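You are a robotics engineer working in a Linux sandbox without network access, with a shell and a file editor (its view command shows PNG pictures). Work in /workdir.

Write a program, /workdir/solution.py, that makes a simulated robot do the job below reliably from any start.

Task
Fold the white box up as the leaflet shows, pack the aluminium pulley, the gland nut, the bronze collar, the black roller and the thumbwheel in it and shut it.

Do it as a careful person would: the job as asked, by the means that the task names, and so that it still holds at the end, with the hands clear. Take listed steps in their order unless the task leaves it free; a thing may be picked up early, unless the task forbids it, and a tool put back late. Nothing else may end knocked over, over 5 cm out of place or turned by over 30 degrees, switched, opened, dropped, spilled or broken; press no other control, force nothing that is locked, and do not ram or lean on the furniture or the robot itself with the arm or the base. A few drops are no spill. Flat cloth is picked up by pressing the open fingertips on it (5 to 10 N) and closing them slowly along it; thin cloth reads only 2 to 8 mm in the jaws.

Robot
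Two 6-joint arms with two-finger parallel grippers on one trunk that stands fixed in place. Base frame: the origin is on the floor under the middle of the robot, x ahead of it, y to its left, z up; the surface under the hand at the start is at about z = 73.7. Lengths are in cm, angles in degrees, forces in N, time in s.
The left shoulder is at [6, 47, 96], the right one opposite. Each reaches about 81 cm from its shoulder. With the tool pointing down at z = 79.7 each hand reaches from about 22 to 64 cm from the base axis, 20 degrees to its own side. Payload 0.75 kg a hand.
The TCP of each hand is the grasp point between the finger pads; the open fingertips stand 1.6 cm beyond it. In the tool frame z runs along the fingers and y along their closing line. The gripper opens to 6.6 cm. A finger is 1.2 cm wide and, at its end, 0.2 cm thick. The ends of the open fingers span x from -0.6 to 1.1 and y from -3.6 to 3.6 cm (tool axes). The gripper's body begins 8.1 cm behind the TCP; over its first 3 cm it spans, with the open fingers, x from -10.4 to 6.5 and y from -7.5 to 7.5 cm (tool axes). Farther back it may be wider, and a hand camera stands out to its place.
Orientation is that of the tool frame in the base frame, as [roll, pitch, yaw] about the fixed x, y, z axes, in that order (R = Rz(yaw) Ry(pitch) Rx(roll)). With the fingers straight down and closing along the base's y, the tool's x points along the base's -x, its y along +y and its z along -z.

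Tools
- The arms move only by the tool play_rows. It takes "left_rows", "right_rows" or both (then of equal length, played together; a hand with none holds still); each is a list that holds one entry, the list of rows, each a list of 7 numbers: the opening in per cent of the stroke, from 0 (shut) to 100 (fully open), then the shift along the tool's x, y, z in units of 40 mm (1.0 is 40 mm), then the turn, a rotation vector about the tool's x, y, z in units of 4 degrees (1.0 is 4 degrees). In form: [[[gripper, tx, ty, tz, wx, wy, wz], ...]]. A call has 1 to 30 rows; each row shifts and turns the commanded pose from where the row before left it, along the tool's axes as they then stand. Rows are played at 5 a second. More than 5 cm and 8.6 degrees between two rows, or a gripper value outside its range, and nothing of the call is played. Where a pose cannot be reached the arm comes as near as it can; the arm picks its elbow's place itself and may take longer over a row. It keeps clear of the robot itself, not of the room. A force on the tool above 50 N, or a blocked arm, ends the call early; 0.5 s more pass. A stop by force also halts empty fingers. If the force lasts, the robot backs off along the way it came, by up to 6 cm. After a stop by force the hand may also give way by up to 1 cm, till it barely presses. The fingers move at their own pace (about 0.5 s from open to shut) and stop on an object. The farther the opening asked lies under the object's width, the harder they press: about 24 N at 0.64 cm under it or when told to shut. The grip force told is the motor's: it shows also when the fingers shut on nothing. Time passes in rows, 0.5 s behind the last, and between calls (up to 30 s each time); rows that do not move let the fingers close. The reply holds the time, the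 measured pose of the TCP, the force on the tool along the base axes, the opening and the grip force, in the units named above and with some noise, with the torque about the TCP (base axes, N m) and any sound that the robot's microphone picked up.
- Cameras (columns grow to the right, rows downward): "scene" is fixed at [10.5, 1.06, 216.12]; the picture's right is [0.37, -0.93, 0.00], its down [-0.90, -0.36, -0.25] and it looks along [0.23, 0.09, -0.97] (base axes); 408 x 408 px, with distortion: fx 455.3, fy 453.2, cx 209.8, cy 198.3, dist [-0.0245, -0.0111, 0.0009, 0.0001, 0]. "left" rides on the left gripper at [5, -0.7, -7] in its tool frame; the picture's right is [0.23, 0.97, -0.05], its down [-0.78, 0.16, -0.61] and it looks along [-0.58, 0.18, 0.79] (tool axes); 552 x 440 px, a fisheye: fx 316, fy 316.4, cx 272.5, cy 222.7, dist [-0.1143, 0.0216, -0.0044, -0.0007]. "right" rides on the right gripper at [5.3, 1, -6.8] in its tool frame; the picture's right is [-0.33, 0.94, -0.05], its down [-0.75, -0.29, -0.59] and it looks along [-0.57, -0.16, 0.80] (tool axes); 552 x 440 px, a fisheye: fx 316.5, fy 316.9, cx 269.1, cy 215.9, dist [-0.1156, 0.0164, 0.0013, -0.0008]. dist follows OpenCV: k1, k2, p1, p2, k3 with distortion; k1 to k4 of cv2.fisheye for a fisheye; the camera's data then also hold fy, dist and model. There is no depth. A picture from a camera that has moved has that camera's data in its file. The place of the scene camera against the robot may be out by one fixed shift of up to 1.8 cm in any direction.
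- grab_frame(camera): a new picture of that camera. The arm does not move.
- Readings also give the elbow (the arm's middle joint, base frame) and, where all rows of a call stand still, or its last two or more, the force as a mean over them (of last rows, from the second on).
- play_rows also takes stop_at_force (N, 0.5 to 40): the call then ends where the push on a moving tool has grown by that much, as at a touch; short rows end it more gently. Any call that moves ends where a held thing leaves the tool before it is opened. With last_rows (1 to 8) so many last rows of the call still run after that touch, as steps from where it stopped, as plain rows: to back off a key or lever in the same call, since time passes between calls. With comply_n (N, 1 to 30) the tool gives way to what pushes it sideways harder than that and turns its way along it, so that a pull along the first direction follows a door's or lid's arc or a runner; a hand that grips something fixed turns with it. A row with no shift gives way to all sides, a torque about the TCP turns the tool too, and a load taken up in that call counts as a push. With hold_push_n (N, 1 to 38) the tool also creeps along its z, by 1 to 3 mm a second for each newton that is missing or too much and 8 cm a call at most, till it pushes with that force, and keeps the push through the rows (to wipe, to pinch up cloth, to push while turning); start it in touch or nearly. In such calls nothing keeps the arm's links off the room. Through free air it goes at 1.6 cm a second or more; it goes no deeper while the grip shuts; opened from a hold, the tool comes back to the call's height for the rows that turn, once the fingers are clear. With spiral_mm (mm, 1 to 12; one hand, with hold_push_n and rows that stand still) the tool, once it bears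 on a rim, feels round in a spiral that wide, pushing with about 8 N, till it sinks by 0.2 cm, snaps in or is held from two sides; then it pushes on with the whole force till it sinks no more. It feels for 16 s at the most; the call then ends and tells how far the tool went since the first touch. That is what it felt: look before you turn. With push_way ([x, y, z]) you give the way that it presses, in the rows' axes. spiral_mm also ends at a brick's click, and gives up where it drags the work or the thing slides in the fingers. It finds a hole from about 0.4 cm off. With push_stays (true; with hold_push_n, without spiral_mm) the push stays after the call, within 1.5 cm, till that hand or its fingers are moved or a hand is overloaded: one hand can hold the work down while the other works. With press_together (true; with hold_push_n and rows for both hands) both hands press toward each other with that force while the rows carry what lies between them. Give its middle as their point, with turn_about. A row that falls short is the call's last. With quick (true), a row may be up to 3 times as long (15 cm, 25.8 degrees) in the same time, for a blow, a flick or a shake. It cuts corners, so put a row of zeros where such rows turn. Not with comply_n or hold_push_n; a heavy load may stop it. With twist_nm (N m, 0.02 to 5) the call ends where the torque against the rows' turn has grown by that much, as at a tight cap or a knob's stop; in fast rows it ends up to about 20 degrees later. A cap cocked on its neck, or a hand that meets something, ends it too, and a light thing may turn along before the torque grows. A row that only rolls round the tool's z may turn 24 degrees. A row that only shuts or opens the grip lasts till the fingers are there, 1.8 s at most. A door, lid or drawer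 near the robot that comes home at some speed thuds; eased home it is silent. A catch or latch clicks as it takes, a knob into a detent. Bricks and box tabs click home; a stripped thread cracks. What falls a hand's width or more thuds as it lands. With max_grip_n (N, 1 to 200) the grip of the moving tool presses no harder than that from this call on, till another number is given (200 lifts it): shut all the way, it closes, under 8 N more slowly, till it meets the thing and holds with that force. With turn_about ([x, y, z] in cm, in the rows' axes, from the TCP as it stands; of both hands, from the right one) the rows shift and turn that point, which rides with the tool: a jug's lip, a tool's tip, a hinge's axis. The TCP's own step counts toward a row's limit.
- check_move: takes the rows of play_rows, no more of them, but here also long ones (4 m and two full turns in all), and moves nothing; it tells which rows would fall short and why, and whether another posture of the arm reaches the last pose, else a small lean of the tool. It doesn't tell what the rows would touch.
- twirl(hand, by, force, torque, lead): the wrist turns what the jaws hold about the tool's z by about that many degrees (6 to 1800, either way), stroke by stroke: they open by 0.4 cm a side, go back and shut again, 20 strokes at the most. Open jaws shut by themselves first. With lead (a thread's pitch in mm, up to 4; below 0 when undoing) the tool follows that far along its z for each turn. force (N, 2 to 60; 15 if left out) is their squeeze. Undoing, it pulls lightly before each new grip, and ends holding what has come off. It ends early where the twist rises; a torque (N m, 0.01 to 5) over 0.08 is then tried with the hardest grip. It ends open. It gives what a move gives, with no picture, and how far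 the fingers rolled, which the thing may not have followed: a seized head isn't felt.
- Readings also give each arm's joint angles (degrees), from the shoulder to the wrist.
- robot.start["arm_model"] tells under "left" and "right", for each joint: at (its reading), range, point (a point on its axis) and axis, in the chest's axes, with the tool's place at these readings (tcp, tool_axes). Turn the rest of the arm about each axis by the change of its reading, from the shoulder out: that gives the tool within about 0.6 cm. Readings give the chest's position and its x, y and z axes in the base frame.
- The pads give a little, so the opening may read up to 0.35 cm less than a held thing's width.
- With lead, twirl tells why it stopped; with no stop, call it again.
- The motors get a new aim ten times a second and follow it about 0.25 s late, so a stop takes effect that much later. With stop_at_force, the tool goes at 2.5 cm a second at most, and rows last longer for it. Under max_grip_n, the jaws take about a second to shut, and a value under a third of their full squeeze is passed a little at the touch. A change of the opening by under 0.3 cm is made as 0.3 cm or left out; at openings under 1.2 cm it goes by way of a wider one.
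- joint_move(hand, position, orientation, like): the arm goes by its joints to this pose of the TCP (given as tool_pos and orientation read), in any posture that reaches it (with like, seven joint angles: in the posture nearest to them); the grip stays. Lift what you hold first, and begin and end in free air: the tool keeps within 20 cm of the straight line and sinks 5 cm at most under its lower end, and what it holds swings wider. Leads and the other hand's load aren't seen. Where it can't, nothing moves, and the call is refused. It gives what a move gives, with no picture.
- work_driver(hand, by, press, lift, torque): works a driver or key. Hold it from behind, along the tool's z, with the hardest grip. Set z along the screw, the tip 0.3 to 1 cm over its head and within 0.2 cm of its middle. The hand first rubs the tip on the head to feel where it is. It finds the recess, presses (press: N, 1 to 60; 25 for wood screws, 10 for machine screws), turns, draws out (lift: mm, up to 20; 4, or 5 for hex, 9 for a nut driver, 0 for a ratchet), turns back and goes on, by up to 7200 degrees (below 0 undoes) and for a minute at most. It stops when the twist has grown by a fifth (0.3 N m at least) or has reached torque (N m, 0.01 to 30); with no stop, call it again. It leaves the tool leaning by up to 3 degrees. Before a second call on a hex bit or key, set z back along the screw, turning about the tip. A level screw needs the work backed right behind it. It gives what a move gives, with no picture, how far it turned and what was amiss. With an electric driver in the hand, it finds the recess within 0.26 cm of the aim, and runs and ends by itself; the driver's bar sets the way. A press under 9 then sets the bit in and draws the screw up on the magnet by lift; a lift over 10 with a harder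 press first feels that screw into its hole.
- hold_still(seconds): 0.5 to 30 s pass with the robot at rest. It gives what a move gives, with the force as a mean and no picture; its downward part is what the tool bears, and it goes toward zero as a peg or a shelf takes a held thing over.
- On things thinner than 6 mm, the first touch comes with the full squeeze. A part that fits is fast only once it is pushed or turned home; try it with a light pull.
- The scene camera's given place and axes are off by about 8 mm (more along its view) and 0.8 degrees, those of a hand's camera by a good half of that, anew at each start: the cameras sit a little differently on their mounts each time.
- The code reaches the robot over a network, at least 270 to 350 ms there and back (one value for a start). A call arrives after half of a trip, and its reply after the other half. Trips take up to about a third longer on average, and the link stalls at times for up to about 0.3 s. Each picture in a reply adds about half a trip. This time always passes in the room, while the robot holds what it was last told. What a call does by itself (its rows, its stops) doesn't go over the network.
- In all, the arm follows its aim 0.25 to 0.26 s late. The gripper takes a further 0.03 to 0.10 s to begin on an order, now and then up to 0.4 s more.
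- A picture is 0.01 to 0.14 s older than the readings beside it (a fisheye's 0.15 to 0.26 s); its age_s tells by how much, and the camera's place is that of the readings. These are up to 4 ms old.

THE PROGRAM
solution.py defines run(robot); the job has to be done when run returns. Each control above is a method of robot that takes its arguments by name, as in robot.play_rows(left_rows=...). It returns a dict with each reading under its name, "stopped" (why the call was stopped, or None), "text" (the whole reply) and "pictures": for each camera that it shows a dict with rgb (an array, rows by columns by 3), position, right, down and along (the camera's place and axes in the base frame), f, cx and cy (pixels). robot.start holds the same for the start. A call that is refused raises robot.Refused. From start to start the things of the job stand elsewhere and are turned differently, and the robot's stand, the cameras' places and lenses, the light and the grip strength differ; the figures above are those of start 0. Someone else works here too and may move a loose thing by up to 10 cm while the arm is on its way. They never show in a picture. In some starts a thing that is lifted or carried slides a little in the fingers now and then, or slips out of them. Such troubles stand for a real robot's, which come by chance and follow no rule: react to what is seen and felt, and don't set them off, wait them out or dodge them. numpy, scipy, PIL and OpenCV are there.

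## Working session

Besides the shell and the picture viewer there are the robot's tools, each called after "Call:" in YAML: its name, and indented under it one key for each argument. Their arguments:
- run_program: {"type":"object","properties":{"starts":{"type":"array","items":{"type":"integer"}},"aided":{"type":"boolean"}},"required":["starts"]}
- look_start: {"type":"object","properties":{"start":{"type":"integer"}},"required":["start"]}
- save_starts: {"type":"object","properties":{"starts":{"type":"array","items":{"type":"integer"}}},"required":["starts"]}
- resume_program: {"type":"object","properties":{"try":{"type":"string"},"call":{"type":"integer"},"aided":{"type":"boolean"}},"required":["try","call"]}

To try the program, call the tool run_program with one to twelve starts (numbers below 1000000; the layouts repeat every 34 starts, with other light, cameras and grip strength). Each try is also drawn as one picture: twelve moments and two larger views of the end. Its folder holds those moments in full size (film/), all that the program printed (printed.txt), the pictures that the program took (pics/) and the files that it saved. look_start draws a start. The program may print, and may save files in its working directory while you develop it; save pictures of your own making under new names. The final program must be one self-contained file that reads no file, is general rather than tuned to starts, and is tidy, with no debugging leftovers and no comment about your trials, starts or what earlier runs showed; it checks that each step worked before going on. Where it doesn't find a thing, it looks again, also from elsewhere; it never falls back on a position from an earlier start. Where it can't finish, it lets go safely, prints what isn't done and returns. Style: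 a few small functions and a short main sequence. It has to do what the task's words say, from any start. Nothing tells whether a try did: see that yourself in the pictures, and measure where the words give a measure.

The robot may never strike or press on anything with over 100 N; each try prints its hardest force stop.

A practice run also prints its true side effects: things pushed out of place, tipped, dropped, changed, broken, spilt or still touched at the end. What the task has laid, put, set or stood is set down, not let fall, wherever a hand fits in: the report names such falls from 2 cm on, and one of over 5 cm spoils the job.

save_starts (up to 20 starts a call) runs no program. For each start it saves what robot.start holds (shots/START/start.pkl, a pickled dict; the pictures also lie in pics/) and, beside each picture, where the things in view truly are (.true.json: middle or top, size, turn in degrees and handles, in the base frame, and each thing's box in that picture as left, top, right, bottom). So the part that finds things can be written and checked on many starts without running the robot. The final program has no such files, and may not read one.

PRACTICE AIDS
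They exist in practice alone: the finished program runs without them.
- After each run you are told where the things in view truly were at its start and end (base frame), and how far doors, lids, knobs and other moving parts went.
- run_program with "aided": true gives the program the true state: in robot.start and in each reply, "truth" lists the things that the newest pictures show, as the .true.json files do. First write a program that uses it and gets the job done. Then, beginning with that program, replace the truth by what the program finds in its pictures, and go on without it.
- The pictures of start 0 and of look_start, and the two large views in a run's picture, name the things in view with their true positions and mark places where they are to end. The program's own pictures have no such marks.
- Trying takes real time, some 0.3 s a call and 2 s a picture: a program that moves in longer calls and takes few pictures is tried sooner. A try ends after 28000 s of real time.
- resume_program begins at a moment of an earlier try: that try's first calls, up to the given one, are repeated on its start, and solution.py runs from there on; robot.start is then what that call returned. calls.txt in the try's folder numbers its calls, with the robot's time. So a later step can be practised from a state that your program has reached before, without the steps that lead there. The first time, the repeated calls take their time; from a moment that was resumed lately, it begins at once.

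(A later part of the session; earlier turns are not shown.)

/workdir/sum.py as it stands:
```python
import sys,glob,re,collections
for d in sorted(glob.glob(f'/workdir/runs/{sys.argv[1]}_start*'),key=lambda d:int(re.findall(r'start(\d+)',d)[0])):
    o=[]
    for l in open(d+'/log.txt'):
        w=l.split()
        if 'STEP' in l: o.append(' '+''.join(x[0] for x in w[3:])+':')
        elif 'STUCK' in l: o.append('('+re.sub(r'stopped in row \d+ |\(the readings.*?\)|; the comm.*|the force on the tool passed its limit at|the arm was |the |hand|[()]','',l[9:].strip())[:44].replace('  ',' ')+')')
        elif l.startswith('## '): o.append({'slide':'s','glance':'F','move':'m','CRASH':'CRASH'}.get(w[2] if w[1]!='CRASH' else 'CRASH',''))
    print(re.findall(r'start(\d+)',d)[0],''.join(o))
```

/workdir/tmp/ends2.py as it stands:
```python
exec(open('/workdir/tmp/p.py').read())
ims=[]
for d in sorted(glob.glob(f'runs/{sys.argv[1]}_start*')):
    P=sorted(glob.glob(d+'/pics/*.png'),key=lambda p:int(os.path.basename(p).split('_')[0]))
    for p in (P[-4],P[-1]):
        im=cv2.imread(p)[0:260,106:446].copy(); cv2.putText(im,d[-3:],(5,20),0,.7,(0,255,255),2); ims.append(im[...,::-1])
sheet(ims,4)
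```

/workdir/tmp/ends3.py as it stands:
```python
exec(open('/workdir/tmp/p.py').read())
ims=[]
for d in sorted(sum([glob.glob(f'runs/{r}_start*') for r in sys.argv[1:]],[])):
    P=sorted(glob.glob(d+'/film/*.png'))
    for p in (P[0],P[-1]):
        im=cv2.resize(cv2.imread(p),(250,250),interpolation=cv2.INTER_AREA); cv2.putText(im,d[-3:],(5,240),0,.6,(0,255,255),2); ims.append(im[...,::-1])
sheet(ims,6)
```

Call:
run_program:
  starts: [220,221,222,223,224,225,226,227,228,229,230,231]

```text
start 220: the program ran to its end; ended at 1510 s after 744 calls; force stops 0; side effects: none; picture: runs/120_start220/film.png
truly, at the start (base frame, cm): white box middle [43.2, -6.0, 73.7], turned 29.0 degrees; aluminium pulley middle [40.2, -34.8, 74.4], turned 12.0 degrees; white box inside top [43.1, -5.9, 73.8], turned 29.0 degrees; gland nut middle [31.4, -31.3, 74.4], turned -62.0 degrees; bronze collar middle [53.2, -29.8, 74.5], turned 45.0 degrees; black roller middle [64.6, 8.9, 74.4], turned -127.0 degrees; thumbwheel middle [39.7, 35.3, 74.4], turned 120.0 degrees; white box lid middle [32.9, 12.2, 73.7], turned to -0.0 degrees (shut 90.0, open 0.0); white box back wall middle [37.9, 3.3, 73.7], turned to -0.0 degrees (shut 90.0, open 0.0); white box left lid wing middle [22.6, 6.8, 73.7], turned to 0.0 degrees (shut 90.0, open 0.0); white box right lid wing middle [42.9, 18.2, 73.7], turned to 0.0 degrees (shut 90.0, open 0.0); white box lid flap middle [28.1, 20.7, 73.7], turned to 0.0 degrees (shut 90.0, open 0.0); white box left back ear middle [26.9, -2.9, 73.7], turned to 0.0 degrees (shut 90.0, open 0.0); white box right back ear middle [49.0, 9.5, 73.7], turned to 0.0 degrees (shut 90.0, open 0.0); white box left side middle [32.1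, -12.3, 73.7], turned to 0.0 degrees (shut 90.0, open 0.0); white box right side middle [54.2, 0.2, 73.7], turned to 0.0 degrees (shut 90.0, open 0.0)
truly, at the end (base frame, cm): white box inside top [34.2, 1.0, 73.8], turned -2.0 degrees
truly, parts that move: white box lid turns from 90 (shut) to 0 (open) degrees: -0 at the start, -0.2 to 92.4 on the way, 92.4 at the end; white box back wall turns from 90 (shut) to 0 (open) degrees: -0 at the start, -2.8 to 90.5 on the way, 89.5 at the end; white box left lid wing turns from 90 (shut) to 0 (open) degrees: 0 at the start, 0 to 153.3 on the way, 89.4 at the end; white box right lid wing turns from 90 (shut) to 0 (open) degrees: 0 at the start, 0 to 154.4 on the way, 89.4 at the end; white box lid flap turns from 90 (shut) to 0 (open) degrees: 0 at the start, -29 to 125.8 on the way, 87.7 at the end; white box left back ear turns from 90 (shut) to 0 (open) degrees: 0 at the start, -77.2 to 159.6 on the way, 89.6 at the end; white box right back ear turns from 90 (shut) to 0 (open) degrees: 0 at the start, -71.6 to 157.2 on the way, 89.6 at the end; white box left side turns from 90 (shut) to 0 (open) degrees: 0 at the start, 0 to 160.8 on the way, 89.4 at the end

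start 221: the program ran to its end; ended at 1315 s after 626 calls; force stops 0; side effects: none; picture: runs/120_start221/film.png
truly, at the start (base frame, cm): white box middle [36.5, -3.3, 73.3], turned -16.0 degrees; aluminium pulley middle [60.9, 25.8, 74.0], turned -154.0 degrees; white box inside top [36.5, -3.1, 73.4], turned -16.0 degrees; gland nut middle [34.9, -27.7, 74.0], turned 141.0 degrees; bronze collar middle [47.4, -24.3, 74.1], turned -59.0 degrees; black roller middle [27.3, 34.4, 74.0], turned 8.0 degrees; thumbwheel middle [29.5, -28.1, 74.0], turned 34.0 degrees; white box inner wall middle [31.9, -19.1, 73.3], turned to -0.0 degrees (shut 90.0, open 0.0); white box wall top middle [32.7, -16.4, 73.3], turned to -0.0 degrees (shut 90.0, open 0.0); white box front wall middle [33.5, -13.6, 73.3], turned to -0.0 degrees (shut 90.0, open 0.0); white box right front ear middle [45.7, -17.1, 73.3], turned to -0.0 degrees (shut 90.0, open 0.0); white box back wall middle [39.5, 7.0, 73.3], turned to -0.0 degrees (shut 90.0, open 0.0); white box left back ear middle [27.2, 10.5, 73.3], turned to 0.0 degrees (shut 90.0, open 0.0); white box lid middle [42.3, 16.8, 73.3], turned to 0.0 degrees (shut 90.0, open 0.0); white box left lid wing middle [31.2, 20.4, 73.3], turned to 0.0 degrees (shut 90.0, open 0.0); white box left side middle [24.3, 0.3, 73.3], turned to 0.0 degrees (shut 90.0, open 0.0)
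truly, at the end (base frame, cm): white box middle [34.4, 2.9, 73.3], turned -4.0 degrees; white box inside top [34.4, 3.1, 73.4], turned -4.0 degrees; white box back wall middle [35.0, 11.2, 75.9], turned to 87.7 degrees (shut 90.0, open 0.0)
truly, parts that move: white box inner wall turns from 90 (shut) to 0 (open) degrees: -0 at the start, -0 to 110.3 on the way, 88.8 at the end; white box wall top turns from 90 (shut) to 0 (open) degrees: -0 at the start, -0.2 to 98.5 on the way, 90.4 at the end; white box front wall turns from 90 (shut) to 0 (open) degrees: -0 at the start, -0.7 to 90.7 on the way, 89.4 at the end; white box right front ear turns from 90 (shut) to 0 (open) degrees: -0 at the start, -75.9 to 156.4 on the way, 89.6 at the end; white box back wall turns from 90 (shut) to 0 (open) degrees: -0 at the start, -2.4 to 90.5 on the way, 87.7 at the end; white box left back ear turns from 90 (shut) to 0 (open) degrees: 0 at the start, -76.3 to 159.4 on the way, 89.5 at the end; white box lid turns from 90 (shut) to 0 (open) degrees: 0 at the start, 0 to 94.8 on the way, 94.8 at the end; white box left lid wing turns from 90 (shut) to 0 (open) degrees: 0 at the start, 0 to 153.5 on the way, 89.9 at the end

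start 222: the program ran to its end; ended at 1284 s after 614 calls; force stops 0; side effects: none; picture: runs/120_start222/film.png
truly, at the start (base frame, cm): white box middle [45.5, -8.2, 73.6], turned 14.0 degrees; aluminium pulley middle [49.2, 44.7, 74.3], turned 139.0 degrees; white box inside top [45.4, -8.1, 73.7], turned 14.0 degrees; gland nut middle [52.0, -40.8, 74.3], turned -177.0 degrees; bronze collar middle [54.2, 23.1, 74.4], turned 169.0 degrees; black roller middle [43.3, -37.9, 74.3], turned -145.0 degrees; thumbwheel middle [52.8, -28.3, 74.3], turned 140.0 degrees; white box left front ear middle [35.6, -21.7, 73.6], turned to -0.0 degrees (shut 90.0, open 0.0); white box inner wall middle [49.3, -24.2, 73.6], turned to -0.0 degrees (shut 90.0, open 0.0); white box wall top middle [48.6, -21.5, 73.6], turned to -0.0 degrees (shut 90.0, open 0.0); white box front wall middle [48.0, -18.7, 73.6], turned to -0.0 degrees (shut 90.0, open 0.0); white box left lid wing middle [29.1, 9.7, 73.6], turned to 0.0 degrees (shut 90.0, open 0.0); white box left side middle [33.1, -11.2, 73.6], turned to 0.0 degrees (shut 90.0, open 0.0); white box left back ear middle [30.6, -0.8, 73.6], turned to 0.0 degrees (shut 90.0, open 0.0); white box lid middle [40.6, 12.1, 73.6], turned to 0.0 degrees (shut 90.0, open 0.0); white box right front ear middle [60.3, -15.7, 73.6], turned to -0.0 degrees (shut 90.0, open 0.0)
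truly, at the end (base frame, cm): white box inside top [34.3, 1.9, 73.7], turned 2.0 degrees
truly, parts that move: white box left front ear turns from 90 (shut) to 0 (open) degrees: -0 at the start, -76.2 to 160.7 on the way, 89.6 at the end; white box inner wall turns from 90 (shut) to 0 (open) degrees: -0 at the start, -0 to 110.3 on the way, 88.9 at the end; white box wall top turns from 90 (shut) to 0 (open) degrees: -0 at the start, -0.2 to 97.3 on the way, 90.3 at the end; white box front wall turns from 90 (shut) to 0 (open) degrees: -0 at the start, -1.3 to 90.6 on the way, 89.4 at the end; white box left lid wing turns from 90 (shut) to 0 (open) degrees: 0 at the start, 0 to 151.6 on the way, 88.9 at the end; white box left side turns from 90 (shut) to 0 (open) degrees: 0 at the start, 0 to 160.5 on the way, 89.9 at the end; white box left back ear turns from 90 (shut) to 0 (open) degrees: 0 at the start, -76.2 to 158.9 on the way, 89.5 at the end; white box lid turns from 90 (shut) to 0 (open) degrees: 0 at the start, -0.1 to 94.8 on the way, 94.8 at the end

start 223: the program ran to its end; ended at 1394 s after 689 calls; force stops 1, the hardest at 50 N; side effects: none; picture: runs/120_start223/film.png
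truly, at the start (base frame, cm): white box middle [46.4, -6.6, 73.9], turned 15.0 degrees; aluminium pulley middle [32.1, -24.6, 74.6], turned 13.0 degrees; white box inside top [46.3, -6.5, 74.0], turned 15.0 degrees; gland nut middle [37.7, -38.6, 74.6], turned -146.0 degrees; bronze collar middle [55.6, 37.1, 74.7], turned -118.0 degrees; black roller middle [45.6, 39.9, 74.6], turned 25.0 degrees; thumbwheel middle [42.9, -30.7, 74.6], turned 133.0 degrees; white box inner wall middle [50.7, -22.5, 73.9], turned to -0.0 degrees (shut 90.0, open 0.0); white box left lid wing middle [29.6, 10.8, 73.9], turned to 0.0 degrees (shut 90.0, open 0.0); white box wall top middle [49.9, -19.8, 73.9], turned to -0.0 degrees (shut 90.0, open 0.0); white box lid middle [40.9, 13.6, 73.9], turned to 0.0 degrees (shut 90.0, open 0.0); white box front wall middle [49.2, -17.0, 73.9], turned to -0.0 degrees (shut 90.0, open 0.0); white box left front ear middle [36.9, -20.3, 73.9], turned to -0.0 degrees (shut 90.0, open 0.0); white box left back ear middle [31.3, 0.3, 73.9], turned to 0.0 degrees (shut 90.0, open 0.0); white box lid flap middle [38.4, 23.0, 73.9], turned to 0.0 degrees (shut 90.0, open 0.0); white box back wall middle [43.6, 3.7, 73.9], turned to -0.0 degrees (shut 90.0, open 0.0)
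truly, at the end (base frame, cm): white box middle [37.1, 3.5, 73.9], turned -5.0 degrees; white box inside top [37.1, 3.7, 74.0], turned -5.0 degrees
truly, parts that move: white box inner wall turns from 90 (shut) to 0 (open) degrees: -0 at the start, -0 to 109.9 on the way, 88.7 at the end; white box left lid wing turns from 90 (shut) to 0 (open) degrees: 0 at the start, 0 to 153.6 on the way, 90 at the end; white box wall top turns from 90 (shut) to 0 (open) degrees: -0 at the start, -0.2 to 97.5 on the way, 90.5 at the end; white box lid turns from 90 (shut) to 0 (open) degrees: 0 at the start, -0.1 to 92.7 on the way, 92.7 at the end; white box front wall turns from 90 (shut) to 0 (open) degrees: -0 at the start, -3.4 to 90.8 on the way, 89.4 at the end; white box left front ear turns from 90 (shut) to 0 (open) degrees: -0 at the start, -76.9 to 160.9 on the way, 89.6 at the end; white box left back ear turns from 90 (shut) to 0 (open) degrees: 0 at the start, -76.9 to 159.7 on the way, 89.6 at the end; white box lid flap turns from 90 (shut) to 0 (open) degrees: 0 at the start, -26.6 to 126.1 on the way, 87.5 at the end

start 224: the program ran to its end; ended at 1240 s after 590 calls; force stops 0; side effects: none; picture: runs/120_start224/film.png
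truly, at the start (base frame, cm): white box middle [40.8, -1.2, 73.4], turned 6.0 degrees; aluminium pulley middle [61.4, -15.9, 74.1], turned -131.0 degrees; white box inside top [40.8, -1.1, 73.5], turned 6.0 degrees; gland nut middle [63.2, 35.4, 74.1], turned 80.0 degrees; bronze collar middle [38.9, 42.7, 74.2], turned 12.0 degrees; black roller middle [41.6, -28.3, 74.1], turned -86.0 degrees; thumbwheel middle [29.5, -25.7, 74.1], turned -51.0 degrees; white box lid middle [38.6, 19.6, 73.4], turned to 0.0 degrees (shut 90.0, open 0.0); white box lid flap middle [37.6, 29.3, 73.4], turned to 0.0 degrees (shut 90.0, open 0.0); white box right lid wing middle [50.2, 21.1, 73.4], turned to 0.0 degrees (shut 90.0, open 0.0); white box back wall middle [39.7, 9.4, 73.4], turned to -0.0 degrees (shut 90.0, open 0.0); white box left lid wing middle [27.0, 18.7, 73.4], turned to 0.0 degrees (shut 90.0, open 0.0); white box right back ear middle [52.3, 10.7, 73.4], turned to 0.0 degrees (shut 90.0, open 0.0); white box inner wall middle [42.5, -17.6, 73.4], turned to -0.0 degrees (shut 90.0, open 0.0); white box left back ear middle [27.1, 8.0, 73.4], turned to 0.0 degrees (shut 90.0, open 0.0); white box wall top middle [42.2, -14.8, 73.4], turned to -0.0 degrees (shut 90.0, open 0.0)
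truly, at the end (base frame, cm): white box inside top [35.1, 2.5, 73.5], turned 1.0 degrees
truly, parts that move: white box lid turns from 90 (shut) to 0 (open) degrees: 0 at the start, -0.1 to 94.8 on the way, 94.8 at the end; white box lid flap turns from 90 (shut) to 0 (open) degrees: 0 at the start, -27.7 to 126.4 on the way, 84.9 at the end; white box right lid wing turns from 90 (shut) to 0 (open) degrees: 0 at the start, 0 to 148.7 on the way, 88 at the end; white box back wall turns from 90 (shut) to 0 (open) degrees: -0 at the start, -1.4 to 90.5 on the way, 87.7 at the end; white box left lid wing turns from 90 (shut) to 0 (open) degrees: 0 at the start, 0 to 153.2 on the way, 89.6 at the end; white box right back ear turns from 90 (shut) to 0 (open) degrees: 0 at the start, -70.3 to 158.7 on the way, 89.5 at the end; white box inner wall turns from 90 (shut) to 0 (open) degrees: -0 at the start, -0 to 109.9 on the way, 89.8 at the end; white box left back ear turns from 90 (shut) to 0 (open) degrees: 0 at the start, -76 to 159.4 on the way, 89.5 at the end

start 225: the program ran to its end; ended at 1311 s after 629 calls; force stops 0; side effects: none; picture: runs/120_start225/film.png
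truly, at the start (base frame, cm): white box middle [48.3, -3.2, 74.0], turned 3.0 degrees; aluminium pulley middle [47.0, -43.4, 74.7], turned -100.0 degrees; white box inside top [48.3, -3.1, 74.1], turned 3.0 degrees; gland nut middle [57.5, 41.1, 74.7], turned -35.0 degrees; bronze collar middle [65.6, 23.6, 74.8], turned -36.0 degrees; black roller middle [39.5, -35.5, 74.7], turned -171.0 degrees; thumbwheel middle [58.2, -42.9, 74.7], turned 22.0 degrees; white box left back ear middle [35.1, 6.8, 74.0], turned to 0.0 degrees (shut 90.0, open 0.0); white box left lid wing middle [35.6, 17.4, 74.0], turned to 0.0 degrees (shut 90.0, open 0.0); white box back wall middle [47.8, 7.5, 74.0], turned to -0.0 degrees (shut 90.0, open 0.0); white box left side middle [35.6, -3.9, 74.0], turned to 0.0 degrees (shut 90.0, open 0.0); white box lid middle [47.3, 17.7, 74.0], turned to 0.0 degrees (shut 90.0, open 0.0); white box left front ear middle [36.2, -14.6, 74.0], turned to -0.0 degrees (shut 90.0, open 0.0); white box inner wall middle [49.2, -19.7, 74.0], turned to -0.0 degrees (shut 90.0, open 0.0); white box wall top middle [49.0, -16.8, 74.0], turned to -0.0 degrees (shut 90.0, open 0.0); white box lid flap middle [46.8, 27.4, 74.0], turned to 0.0 degrees (shut 90.0, open 0.0)
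truly, at the end (base frame, cm): white box inside top [42.5, 1.2, 74.1], turned 2.0 degrees
truly, parts that move: white box left back ear turns from 90 (shut) to 0 (open) degrees: 0 at the start, -78.9 to 163.1 on the way, 89.5 at the end; white box left lid wing turns from 90 (shut) to 0 (open) degrees: 0 at the start, 0 to 154.6 on the way, 90.6 at the end; white box back wall turns from 90 (shut) to 0 (open) degrees: -0 at the start, -2.2 to 90.5 on the way, 88.2 at the end; white box left side turns from 90 (shut) to 0 (open) degrees: 0 at the start, -0.1 to 161.4 on the way, 90.2 at the end; white box lid turns from 90 (shut) to 0 (open) degrees: 0 at the start, 0 to 94.2 on the way, 94.2 at the end; white box left front ear turns from 90 (shut) to 0 (open) degrees: -0 at the start, -78.9 to 160.2 on the way, 89.6 at the end; white box inner wall turns from 90 (shut) to 0 (open) degrees: -0 at the start, -0 to 110.2 on the way, 88.6 at the end; white box wall top turns from 90 (shut) to 0 (open) degrees: -0 at the start, -0.2 to 98.3 on the way, 90.6 at the end

start 226: the program ran to its end; ended at 1355 s after 637 calls; force stops 0; side effects: none; picture: runs/120_start226/film.png
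truly, at the start (base frame, cm): white box middle [46.7, -14.0, 73.8], turned 24.0 degrees; aluminium pulley middle [51.3, -40.4, 74.6], turned 27.0 degrees; white box inside top [46.6, -13.9, 74.0], turned 24.0 degrees; gland nut middle [65.5, -40.1, 74.6], turned -12.0 degrees; bronze collar middle [33.7, -34.4, 74.7], turned 106.0 degrees; black roller middle [48.6, 20.3, 74.6], turned -4.0 degrees; thumbwheel middle [46.4, 32.3, 74.5], turned 136.0 degrees; white box lid middle [38.0, 5.0, 73.8], turned to -0.0 degrees (shut 90.0, open 0.0); white box lid flap middle [34.0, 13.9, 73.8], turned to 0.0 degrees (shut 90.0, open 0.0); white box left lid wing middle [27.3, 0.5, 73.8], turned to 0.0 degrees (shut 90.0, open 0.0); white box right lid wing middle [48.5, 10.1, 73.8], turned to 0.0 degrees (shut 90.0, open 0.0); white box back wall middle [42.3, -4.3, 73.8], turned to -0.0 degrees (shut 90.0, open 0.0); white box left back ear middle [30.7, -9.6, 73.8], turned to 0.0 degrees (shut 90.0, open 0.0); white box right back ear middle [53.8, 0.9, 73.8], turned to 0.0 degrees (shut 90.0, open 0.0); white box left side middle [35.1, -19.3, 73.8], turned to 0.0 degrees (shut 90.0, open 0.0); white box right side middle [58.3, -8.8, 73.8], turned to 0.0 degrees (shut 90.0, open 0.0)
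truly, at the end (base frame, cm): white box inside top [39.7, 0.7, 74.0], turned -1.0 degrees
truly, parts that move: white box lid turns from 90 (shut) to 0 (open) degrees: -0 at the start, -0.1 to 94.8 on the way, 94.8 at the end; white box lid flap turns from 90 (shut) to 0 (open) degrees: 0 at the start, -32.4 to 126.5 on the way, 84.9 at the end; white box left lid wing turns from 90 (shut) to 0 (open) degrees: 0 at the start, 0 to 153.9 on the way, 90.3 at the end; white box right lid wing turns from 90 (shut) to 0 (open) degrees: 0 at the start, 0 to 153.6 on the way, 90.2 at the end; white box back wall turns from 90 (shut) to 0 (open) degrees: -0 at the start, -3.4 to 90.5 on the way, 87.7 at the end; white box left back ear turns from 90 (shut) to 0 (open) degrees: 0 at the start, -78.9 to 158.5 on the way, 89.5 at the end; white box right back ear turns from 90 (shut) to 0 (open) degrees: 0 at the start, -76.8 to 158 on the way, 89.5 at the end; white box left side turns from 90 (shut) to 0 (open) degrees: 0 at the start, 0 to 161.4 on the way, 90.1 at the end

start 227: the program ran to its end; ended at 1294 s after 631 calls; force stops 0; side effects: none; picture: runs/120_start227/film.png
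truly, at the start (base frame, cm): white box middle [38.5, -10.9, 73.3], turned 44.0 degrees; aluminium pulley middle [53.2, -46.7, 74.1], turned -54.0 degrees; white box inside top [38.4, -10.8, 73.5], turned 44.0 degrees; gland nut middle [22.7, 31.5, 74.1], turned 167.0 degrees; bronze collar middle [46.3, -36.1, 74.2], turned 9.0 degrees; black roller middle [57.1, -34.9, 74.1], turned 37.0 degrees; thumbwheel middle [42.7, 21.6, 74.0], turned -33.0 degrees; white box left front ear middle [36.8, -27.4, 73.3], turned to -0.0 degrees (shut 90.0, open 0.0); white box left side middle [29.3, -19.7, 73.3], turned to 0.0 degrees (shut 90.0, open 0.0); white box wall top middle [48.0, -20.7, 73.3], turned to -0.0 degrees (shut 90.0, open 0.0); white box front wall middle [45.9, -18.6, 73.3], turned to -0.0 degrees (shut 90.0, open 0.0); white box inner wall middle [49.9, -22.7, 73.3], turned to -0.0 degrees (shut 90.0, open 0.0); white box right back ear middle [40.2, 5.6, 73.3], turned to 0.0 degrees (shut 90.0, open 0.0); white box right lid wing middle [32.1, 12.5, 73.3], turned to 0.0 degrees (shut 90.0, open 0.0); white box back wall middle [31.1, -3.2, 73.3], turned to -0.0 degrees (shut 90.0, open 0.0); white box lid middle [24.0, 4.2, 73.3], turned to -0.0 degrees (shut 90.0, open 0.0)
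truly, at the end (base frame, cm): white box middle [33.8, 1.2, 73.3], turned -2.0 degrees; white box inside top [33.9, 1.4, 73.5], turned -2.0 degrees
truly, parts that move: white box left front ear turns from 90 (shut) to 0 (open) degrees: -0 at the start, -77.7 to 160.2 on the way, 89.6 at the end; white box left side turns from 90 (shut) to 0 (open) degrees: 0 at the start, 0 to 161 on the way, 89.5 at the end; white box wall top turns from 90 (shut) to 0 (open) degrees: -0 at the start, -0.3 to 97 on the way, 91.2 at the end; white box front wall turns from 90 (shut) to 0 (open) degrees: -0 at the start, -1 to 90.9 on the way, 89.4 at the end; white box inner wall turns from 90 (shut) to 0 (open) degrees: -0 at the start, -0 to 109.6 on the way, 88 at the end; white box right back ear turns from 90 (shut) to 0 (open) degrees: 0 at the start, -76 to 159.9 on the way, 89.6 at the end; white box right lid wing turns from 90 (shut) to 0 (open) degrees: 0 at the start, 0 to 154.2 on the way, 90.4 at the end; white box back wall turns from 90 (shut) to 0 (open) degrees: -0 at the start, -2 to 90.5 on the way, 89.8 at the end

start 228: the program ran to its end; ended at 1369 s after 639 calls; force stops 0; side effects: none; picture: runs/120_start228/film.png
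truly, at the start (base frame, cm): white box middle [47.5, -4.1, 74.3], turned 9.0 degrees; aluminium pulley middle [62.8, -35.3, 75.0], turned -177.0 degrees; gland nut middle [52.9, 30.6, 75.0], turned -113.0 degrees; bronze collar middle [49.8, -34.4, 75.1], turned -91.0 degrees; black roller middle [40.4, -26.3, 75.0], turned 124.0 degrees; thumbwheel middle [66.1, 35.2, 75.0], turned 0.0 degrees; white box left front ear middle [36.7, -16.8, 74.3], turned to -0.0 degrees (shut 90.0, open 0.0); white box inner wall middle [50.2, -20.4, 74.3], turned to -0.0 degrees (shut 90.0, open 0.0); white box wall top middle [49.7, -17.6, 74.3], turned to -0.0 degrees (shut 90.0, open 0.0); white box left side middle [35.0, -6.2, 74.3], turned to 0.0 degrees (shut 90.0, open 0.0); white box front wall middle [49.3, -14.7, 74.3], turned to -0.0 degrees (shut 90.0, open 0.0); white box left back ear middle [33.3, 4.4, 74.3], turned to 0.0 degrees (shut 90.0, open 0.0); white box left lid wing middle [32.6, 15.0, 74.3], turned to 0.0 degrees (shut 90.0, open 0.0); white box back wall middle [45.8, 6.5, 74.3], turned to -0.0 degrees (shut 90.0, open 0.0); white box lid middle [44.1, 16.5, 74.3], turned to 0.0 degrees (shut 90.0, open 0.0); white box lid flap middle [42.6, 26.2, 74.3], turned to 0.0 degrees (shut 90.0, open 0.0)
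truly, at the end (base frame, cm): white box inside top [42.6, 1.9, 74.4], turned 0.0 degrees
truly, parts that move: white box left front ear turns from 90 (shut) to 0 (open) degrees: -0 at the start, -78.9 to 161.4 on the way, 89.6 at the end; white box inner wall turns from 90 (shut) to 0 (open) degrees: -0 at the start, -0 to 110.3 on the way, 90.1 at the end; white box wall top turns from 90 (shut) to 0 (open) degrees: -0 at the start, -0.3 to 97.7 on the way, 89.1 at the end; white box left side turns from 90 (shut) to 0 (open) degrees: 0 at the start, -0.2 to 161.5 on the way, 90.1 at the end; white box front wall turns from 90 (shut) to 0 (open) degrees: -0 at the start, -2.5 to 90.6 on the way, 89.4 at the end; white box left back ear turns from 90 (shut) to 0 (open) degrees: 0 at the start, -78.9 to 162.5 on the way, 89.5 at the end; white box left lid wing turns from 90 (shut) to 0 (open) degrees: 0 at the start, 0 to 153.9 on the way, 90.4 at the end; white box back wall turns from 90 (shut) to 0 (open) degrees: -0 at the start, -2.7 to 90.5 on the way, 88 at the end

start 229: the program ran to its end; ended at 1391 s after 651 calls; force stops 0; side effects: none; picture: runs/120_start229/film.png
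truly, at the start (base frame, cm): white box middle [44.1, -1.0, 73.2], turned 3.0 degrees; aluminium pulley middle [32.0, -22.0, 74.0], turned 62.0 degrees; white box inside top [44.1, -0.8, 73.4], turned 3.0 degrees; gland nut middle [56.4, -35.6, 74.0], turned -27.0 degrees; bronze collar middle [58.7, 30.0, 74.1], turned -69.0 degrees; black roller middle [56.8, -28.8, 74.0], turned -156.0 degrees; thumbwheel middle [42.1, 38.4, 73.9], turned 19.0 degrees; white box left back ear middle [30.8, 9.0, 73.2], turned to 0.0 degrees (shut 90.0, open 0.0); white box left lid wing middle [31.2, 19.6, 73.2], turned to 0.0 degrees (shut 90.0, open 0.0); white box back wall middle [43.5, 9.7, 73.2], turned to -0.0 degrees (shut 90.0, open 0.0); white box left side middle [31.4, -1.7, 73.2], turned to 0.0 degrees (shut 90.0, open 0.0); white box lid middle [42.9, 19.9, 73.2], turned to 0.0 degrees (shut 90.0, open 0.0); white box lid flap middle [42.4, 29.6, 73.2], turned to 0.0 degrees (shut 90.0, open 0.0); white box left front ear middle [32.0, -12.4, 73.2], turned to -0.0 degrees (shut 90.0, open 0.0); white box right back ear middle [56.2, 10.4, 73.2], turned to 0.0 degrees (shut 90.0, open 0.0); white box right lid wing middle [54.5, 20.9, 73.2], turned to 0.0 degrees (shut 90.0, open 0.0)
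truly, at the end (base frame, cm): white box inside top [38.6, 1.1, 73.4], turned -4.0 degrees
truly, parts that move: white box left back ear turns from 90 (shut) to 0 (open) degrees: 0 at the start, -70.4 to 160 on the way, 89.6 at the end; white box left lid wing turns from 90 (shut) to 0 (open) degrees: 0 at the start, 0 to 155.2 on the way, 90.9 at the end; white box back wall turns from 90 (shut) to 0 (open) degrees: -0 at the start, -2.1 to 90.5 on the way, 89.3 at the end; white box left side turns from 90 (shut) to 0 (open) degrees: 0 at the start, 0 to 158.9 on the way, 90 at the end; white box lid turns from 90 (shut) to 0 (open) degrees: 0 at the start, 0 to 93.2 on the way, 93.2 at the end; white box lid flap turns from 90 (shut) to 0 (open) degrees: 0 at the start, -28.5 to 125.8 on the way, 86.8 at the end; white box left front ear turns from 90 (shut) to 0 (open) degrees: -0 at the start, -70.4 to 159.6 on the way, 89.6 at the end; white box right back ear turns from 90 (shut) to 0 (open) degrees: 0 at the start, -75.9 to 156.8 on the way, 89.6 at the end

start 230: the program ran to its end; ended at 1315 s after 628 calls; force stops 0; side effects: none; picture: runs/120_start230/film.png
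truly, at the start (base frame, cm): white box middle [42.8, 2.3, 74.6], turned -8.0 degrees; aluminium pulley middle [48.0, 50.9, 75.4], turned 6.0 degrees; white box inside top [42.8, 2.5, 74.8], turned -8.0 degrees; gland nut middle [56.4, -17.7, 75.4], turned 128.0 degrees; bronze collar middle [38.9, -23.7, 75.5], turned -175.0 degrees; black roller middle [28.3, -14.6, 75.4], turned 78.0 degrees; thumbwheel middle [66.9, 27.1, 75.3], turned -73.0 degrees; white box left front ear middle [28.7, -6.6, 74.6], turned to -0.0 degrees (shut 90.0, open 0.0); white box inner wall middle [40.5, -14.0, 74.6], turned to -0.0 degrees (shut 90.0, open 0.0); white box wall top middle [40.9, -11.2, 74.6], turned to -0.0 degrees (shut 90.0, open 0.0); white box front wall middle [41.3, -8.3, 74.6], turned to -0.0 degrees (shut 90.0, open 0.0); white box left side middle [30.1, 4.0, 74.6], turned to 0.0 degrees (shut 90.0, open 0.0); white box left back ear middle [31.6, 14.6, 74.6], turned to 0.0 degrees (shut 90.0, open 0.0); white box right front ear middle [53.9, -10.0, 74.6], turned to -0.0 degrees (shut 90.0, open 0.0); white box left lid wing middle [34.0, 25.0, 74.6], turned to 0.0 degrees (shut 90.0, open 0.0); white box back wall middle [44.2, 13.0, 74.6], turned to -0.0 degrees (shut 90.0, open 0.0)
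truly, at the end (base frame, cm): white box middle [34.9, 1.6, 74.6], turned -5.0 degrees; white box inside top [34.9, 1.7, 74.8], turned -5.0 degrees; white box back wall middle [35.6, 9.8, 77.2], turned to 88.2 degrees (shut 90.0, open 0.0)
truly, parts that move: white box left front ear turns from 90 (shut) to 0 (open) degrees: -0 at the start, -75.9 to 161.2 on the way, 89.6 at the end; white box inner wall turns from 90 (shut) to 0 (open) degrees: -0 at the start, -0 to 110.1 on the way, 89 at the end; white box wall top turns from 90 (shut) to 0 (open) degrees: -0 at the start, -0.2 to 97.5 on the way, 90.2 at the end; white box front wall turns from 90 (shut) to 0 (open) degrees: -0 at the start, -2.8 to 90.6 on the way, 89.4 at the end; white box left side turns from 90 (shut) to 0 (open) degrees: 0 at the start, 0 to 160.4 on the way, 90 at the end; white box left back ear turns from 90 (shut) to 0 (open) degrees: 0 at the start, -75.8 to 159.7 on the way, 89.5 at the end; white box right front ear turns from 90 (shut) to 0 (open) degrees: -0 at the start, -74.6 to 158.2 on the way, 89.6 at the end; white box left lid wing turns from 90 (shut) to 0 (open) degrees: 0 at the start, -0.1 to 153.8 on the way, 90.2 at the end

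start 231: the program ran to its end; ended at 1338 s after 619 calls; force stops 0; side effects: none; picture: runs/120_start231/film.png
truly, at the start (base frame, cm): white box middle [38.0, -6.2, 73.5], turned 164.0 degrees; aluminium pulley middle [41.7, -40.4, 74.3], turned -12.0 degrees; white box inside top [37.9, -6.3, 73.7], turned 164.0 degrees; gland nut middle [32.3, 17.8, 74.3], turned -68.0 degrees; bronze collar middle [30.2, -44.7, 74.4], turned -178.0 degrees; black roller middle [44.2, -46.6, 74.3], turned 158.0 degrees; thumbwheel middle [59.1, -7.5, 74.2], turned 159.0 degrees; white box front wall middle [40.9, 4.2, 73.5], turned to -0.0 degrees (shut 90.0, open 0.0); white box wall top middle [41.7, 6.9, 73.5], turned to -0.0 degrees (shut 90.0, open 0.0); white box right front ear middle [28.7, 7.7, 73.5], turned to -0.0 degrees (shut 90.0, open 0.0); white box left lid wing middle [43.3, -29.8, 73.5], turned to 0.0 degrees (shut 90.0, open 0.0); white box lid flap middle [29.5, -35.7, 73.5], turned to 0.0 degrees (shut 90.0, open 0.0); white box right side middle [25.7, -2.7, 73.5], turned to 0.0 degrees (shut 90.0, open 0.0); white box inner wall middle [42.5, 9.7, 73.5], turned to -0.0 degrees (shut 90.0, open 0.0); white box lid middle [32.2, -26.3, 73.5], turned to 0.0 degrees (shut 90.0, open 0.0); white box back wall middle [35.0, -16.5, 73.5], turned to -0.0 degrees (shut 90.0, open 0.0)
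truly, at the end (base frame, cm): white box middle [33.8, -0.1, 73.5], turned 178.0 degrees; white box inside top [33.8, -0.3, 73.7], turned 178.0 degrees
truly, parts that move: white box front wall turns from 90 (shut) to 0 (open) degrees: -0 at the start, -2.5 to 90.6 on the way, 89.4 at the end; white box wall top turns from 90 (shut) to 0 (open) degrees: -0 at the start, -0.3 to 97.5 on the way, 89.4 at the end; white box right front ear turns from 90 (shut) to 0 (open) degrees: -0 at the start, -77 to 160.5 on the way, 89.6 at the end; white box left lid wing turns from 90 (shut) to 0 (open) degrees: 0 at the start, 0 to 153.2 on the way, 89.4 at the end; white box lid flap turns from 90 (shut) to 0 (open) degrees: 0 at the start, -29.8 to 126.1 on the way, 84.9 at the end; white box right side turns from 90 (shut) to 0 (open) degrees: 0 at the start, 0 to 160.7 on the way, 89.9 at the end; white box inner wall turns from 90 (shut) to 0 (open) degrees: -0 at the start, -0 to 110 on the way, 89.8 at the end; white box lid turns from 90 (shut) to 0 (open) degrees: 0 at the start, -0.1 to 94.8 on the way, 94.8 at the end
```

```bash
cd /workdir; grep 'STUCK\|CRASH' runs/120_*/log.txt | cut -c1-200; python sum.py 120; cat runs/120_*/printed.txt | head; python tmp/ends3.py 120; cp tmp/v.png tmp/v3.png; python tmp/ends2.py 120
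```

```text
runs/120_start220/log.txt:   STUCK the far side has not come up
runs/120_start220/log.txt:   STUCK the near side has not come up
runs/120_start220/log.txt:   STUCK the near side has not come up
runs/120_start223/log.txt:   STUCK the near side has not come up
runs/120_start223/log.txt:   STUCK stopped in row 4 (left hand): the force on the tool passed its limit at 50 N (the readings are from after the stop); the commanded pose is now the measured one
runs/120_start229/log.txt:   STUCK the near side has not come up
220  fs:msF(far side has not come up)F ns:msF(near side has not come up)F(near side has not come up)F nfe:sF nbe:sF fbe:mssF ffe:sF fw:F bw:sF fw:F nw:F f:Fs P:m N:m C:m R:mm T:m l:F
221  fs:mF ns:mmmsF nfe:F nbe:F fbe:sF ffe:sF fw:F bw:sF fw:F nw:F f:sFs P:m N:m C:m R:m T:m l:sF
222  fs:mmsF ns:sF nfe:F nbe:F fbe:sF ffe:sF fw:F bw:sF fw:F nw:F f:Fs P:m N:m C:m R:m T:m l:sF
223  fs:mmsF ns:sF(near side has not come up)F nfe:F nbe:sF fbe:sF ffe:sF fw:F(left : 50 N )F bw:sF fw:F nw:F f:sFs P:m N:m C:m R:m T:m l:sF
224  fs:msF ns:sF nfe:mF nbe:F fbe:sF ffe:sF fw:mF bw:sF fw:F nw:F f:F P:m N:m C:m R:m T:m l:F
225  fs:msF ns:sF nfe:F nbe:F fbe:sF ffe:sF fw:F bw:sF fw:sF nw:F f:sFs P:m N:m C:m R:m T:m l:sF
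226  fs:mmsF ns:msF nfe:F nbe:sF fbe:sF ffe:sF fw:F bw:sF fw:F nw:F f:Fs P:m N:m C:m R:m T:m l:sF
227  fs:msF ns:sF nfe:sF nbe:msF fbe:sF ffe:sF fw:F bw:sF fw:F nw:F f:Fs P:m N:m C:m R:m T:m l:F
228  fs:mmsF ns:sF nfe:F nbe:F fbe:sF ffe:sF fw:F bw:sF fw:sF nw:F f:sFs P:m N:m C:m R:m T:m l:sF
229  fs:mmsF ns:msF(near side has not come up)F nfe:F nbe:F fbe:sF ffe:sF fw:F bw:sF fw:F nw:F f:sFs P:m N:m C:m R:m T:m l:sF
230  fs:mmmssF ns:sF nfe:F nbe:F fbe:sF ffe:sF fw:F bw:sF fw:F nw:F f:Fs P:m N:m C:m R:m T:m l:sF
231  fs:mmsF ns:msF nfe:F nbe:F fbe:sF ffe:sF fw:F bw:sF fw:F nw:sF f:Fs P:m N:m C:m R:m T:m l:F
```

View /workdir/tmp/v.png

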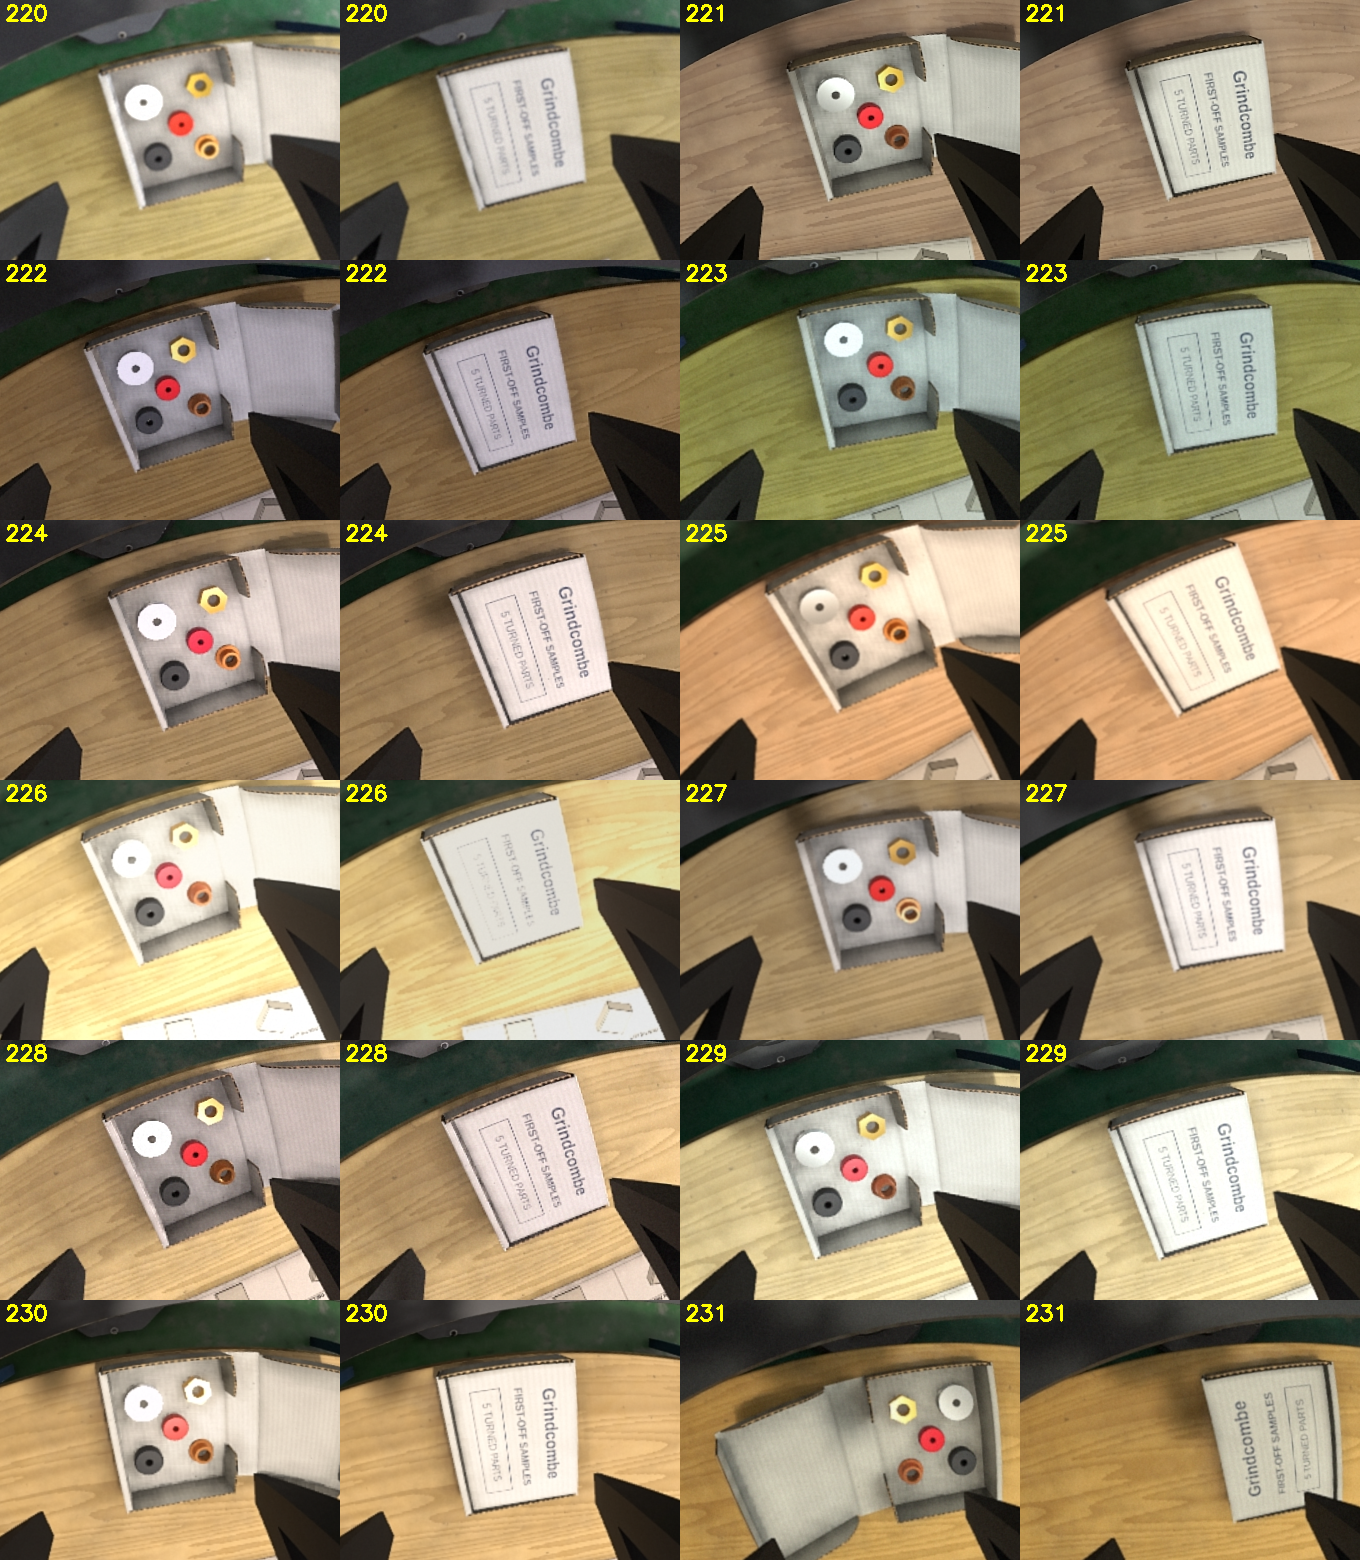

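View /workdir/tmp/v3.png

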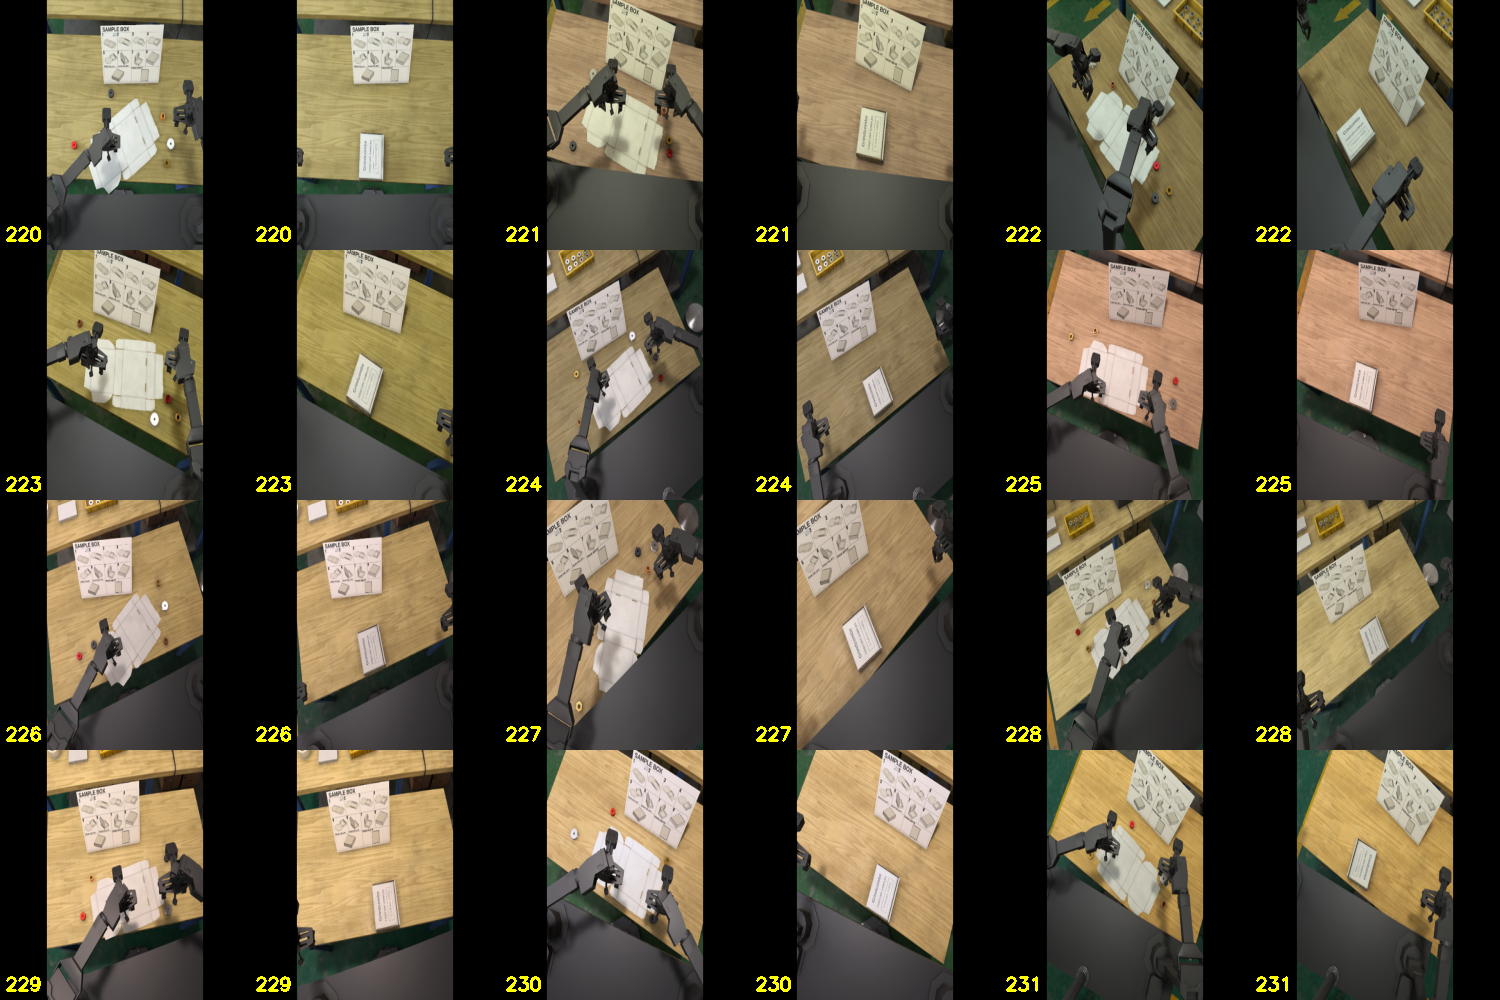

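```bash
cd /workdir && cp -r src bak/src_120; for s in 220 223 229; do echo == $s; grep -A7 'STUCK the .* side' runs/120_start$s/log.txt | grep 'STUCK\|look' | cut -c1-90; done; echo; grep -B7 -A1 'STUCK stopped' runs/120_start223/log.txt | cut -c1-150; grep -A8 'STUCK stopped' runs/120_start223/log.txt | grep look
```

```text
== 220
   STUCK the far side has not come up
## 216 look p30 box[35.8 -9.7 6.9] Rs=48 cpu2.7 
   STUCK the near side has not come up
## 376 look p39 box[39.3 -7.4 26.4] Ls=4 Lfe=2 Lbe=4 cpu2.5 
   STUCK the near side has not come up
## 438 look p42 box[39.3 -7.4 26.4] Ls=8 Lfe=2 Lbe=6 cpu2.8 
== 223
   STUCK the near side has not come up
## 328 look p36 box[41.4 -3.7 13.2] Ls=-4 Lfe=5 Lbe=9 cpu2.2 
== 229
   STUCK the near side has not come up
## 366 look p37 box[41.8 2.2 3.4] Ls=46 Lfe=1 Lbe=4 cpu2.4 

716 r[0.4 -8.0 1.6] e[0.50 -0.29 0.15] F[-7 -4 9] w3.6  
717 r[0.5 -7.8 1.4] e[0.51 -0.10 0.31] F[-5 -3 9] w3.6  
719 l[0.1 4.6 0.5] e[0.08 -0.13 0.08] F[-0 0 27] w3.3 r[0.4 -7.4 1.5] e[0.34 0.47 0.12] F[7 17 -8] w2.0  
721 r[0.4 -7.6 1.7] e[0.37 0.30 0.30] F[5 24 -9] w1.6  
723  
725 r[0.5 -7.9 1.6] e[0.47 -0.02 0.20] F[2 30 -9] w0.8  
726 r[0.4 -8.5 1.6] e[0.49 -0.27 0.18] F[-5 -6 2] w1.2  stopped in row 4 (left hand): the force on the tool passed its limit at 50 N (the readings are
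   STUCK stopped in row 4 (left hand): the force on the tool passed its limit at 50 N (the readings are from after the stop); the commanded pose is no
728  
## 747 look p60 box[35.8 -4.5 10.0] F=88 T=104 I=91 cpu2.2 
```

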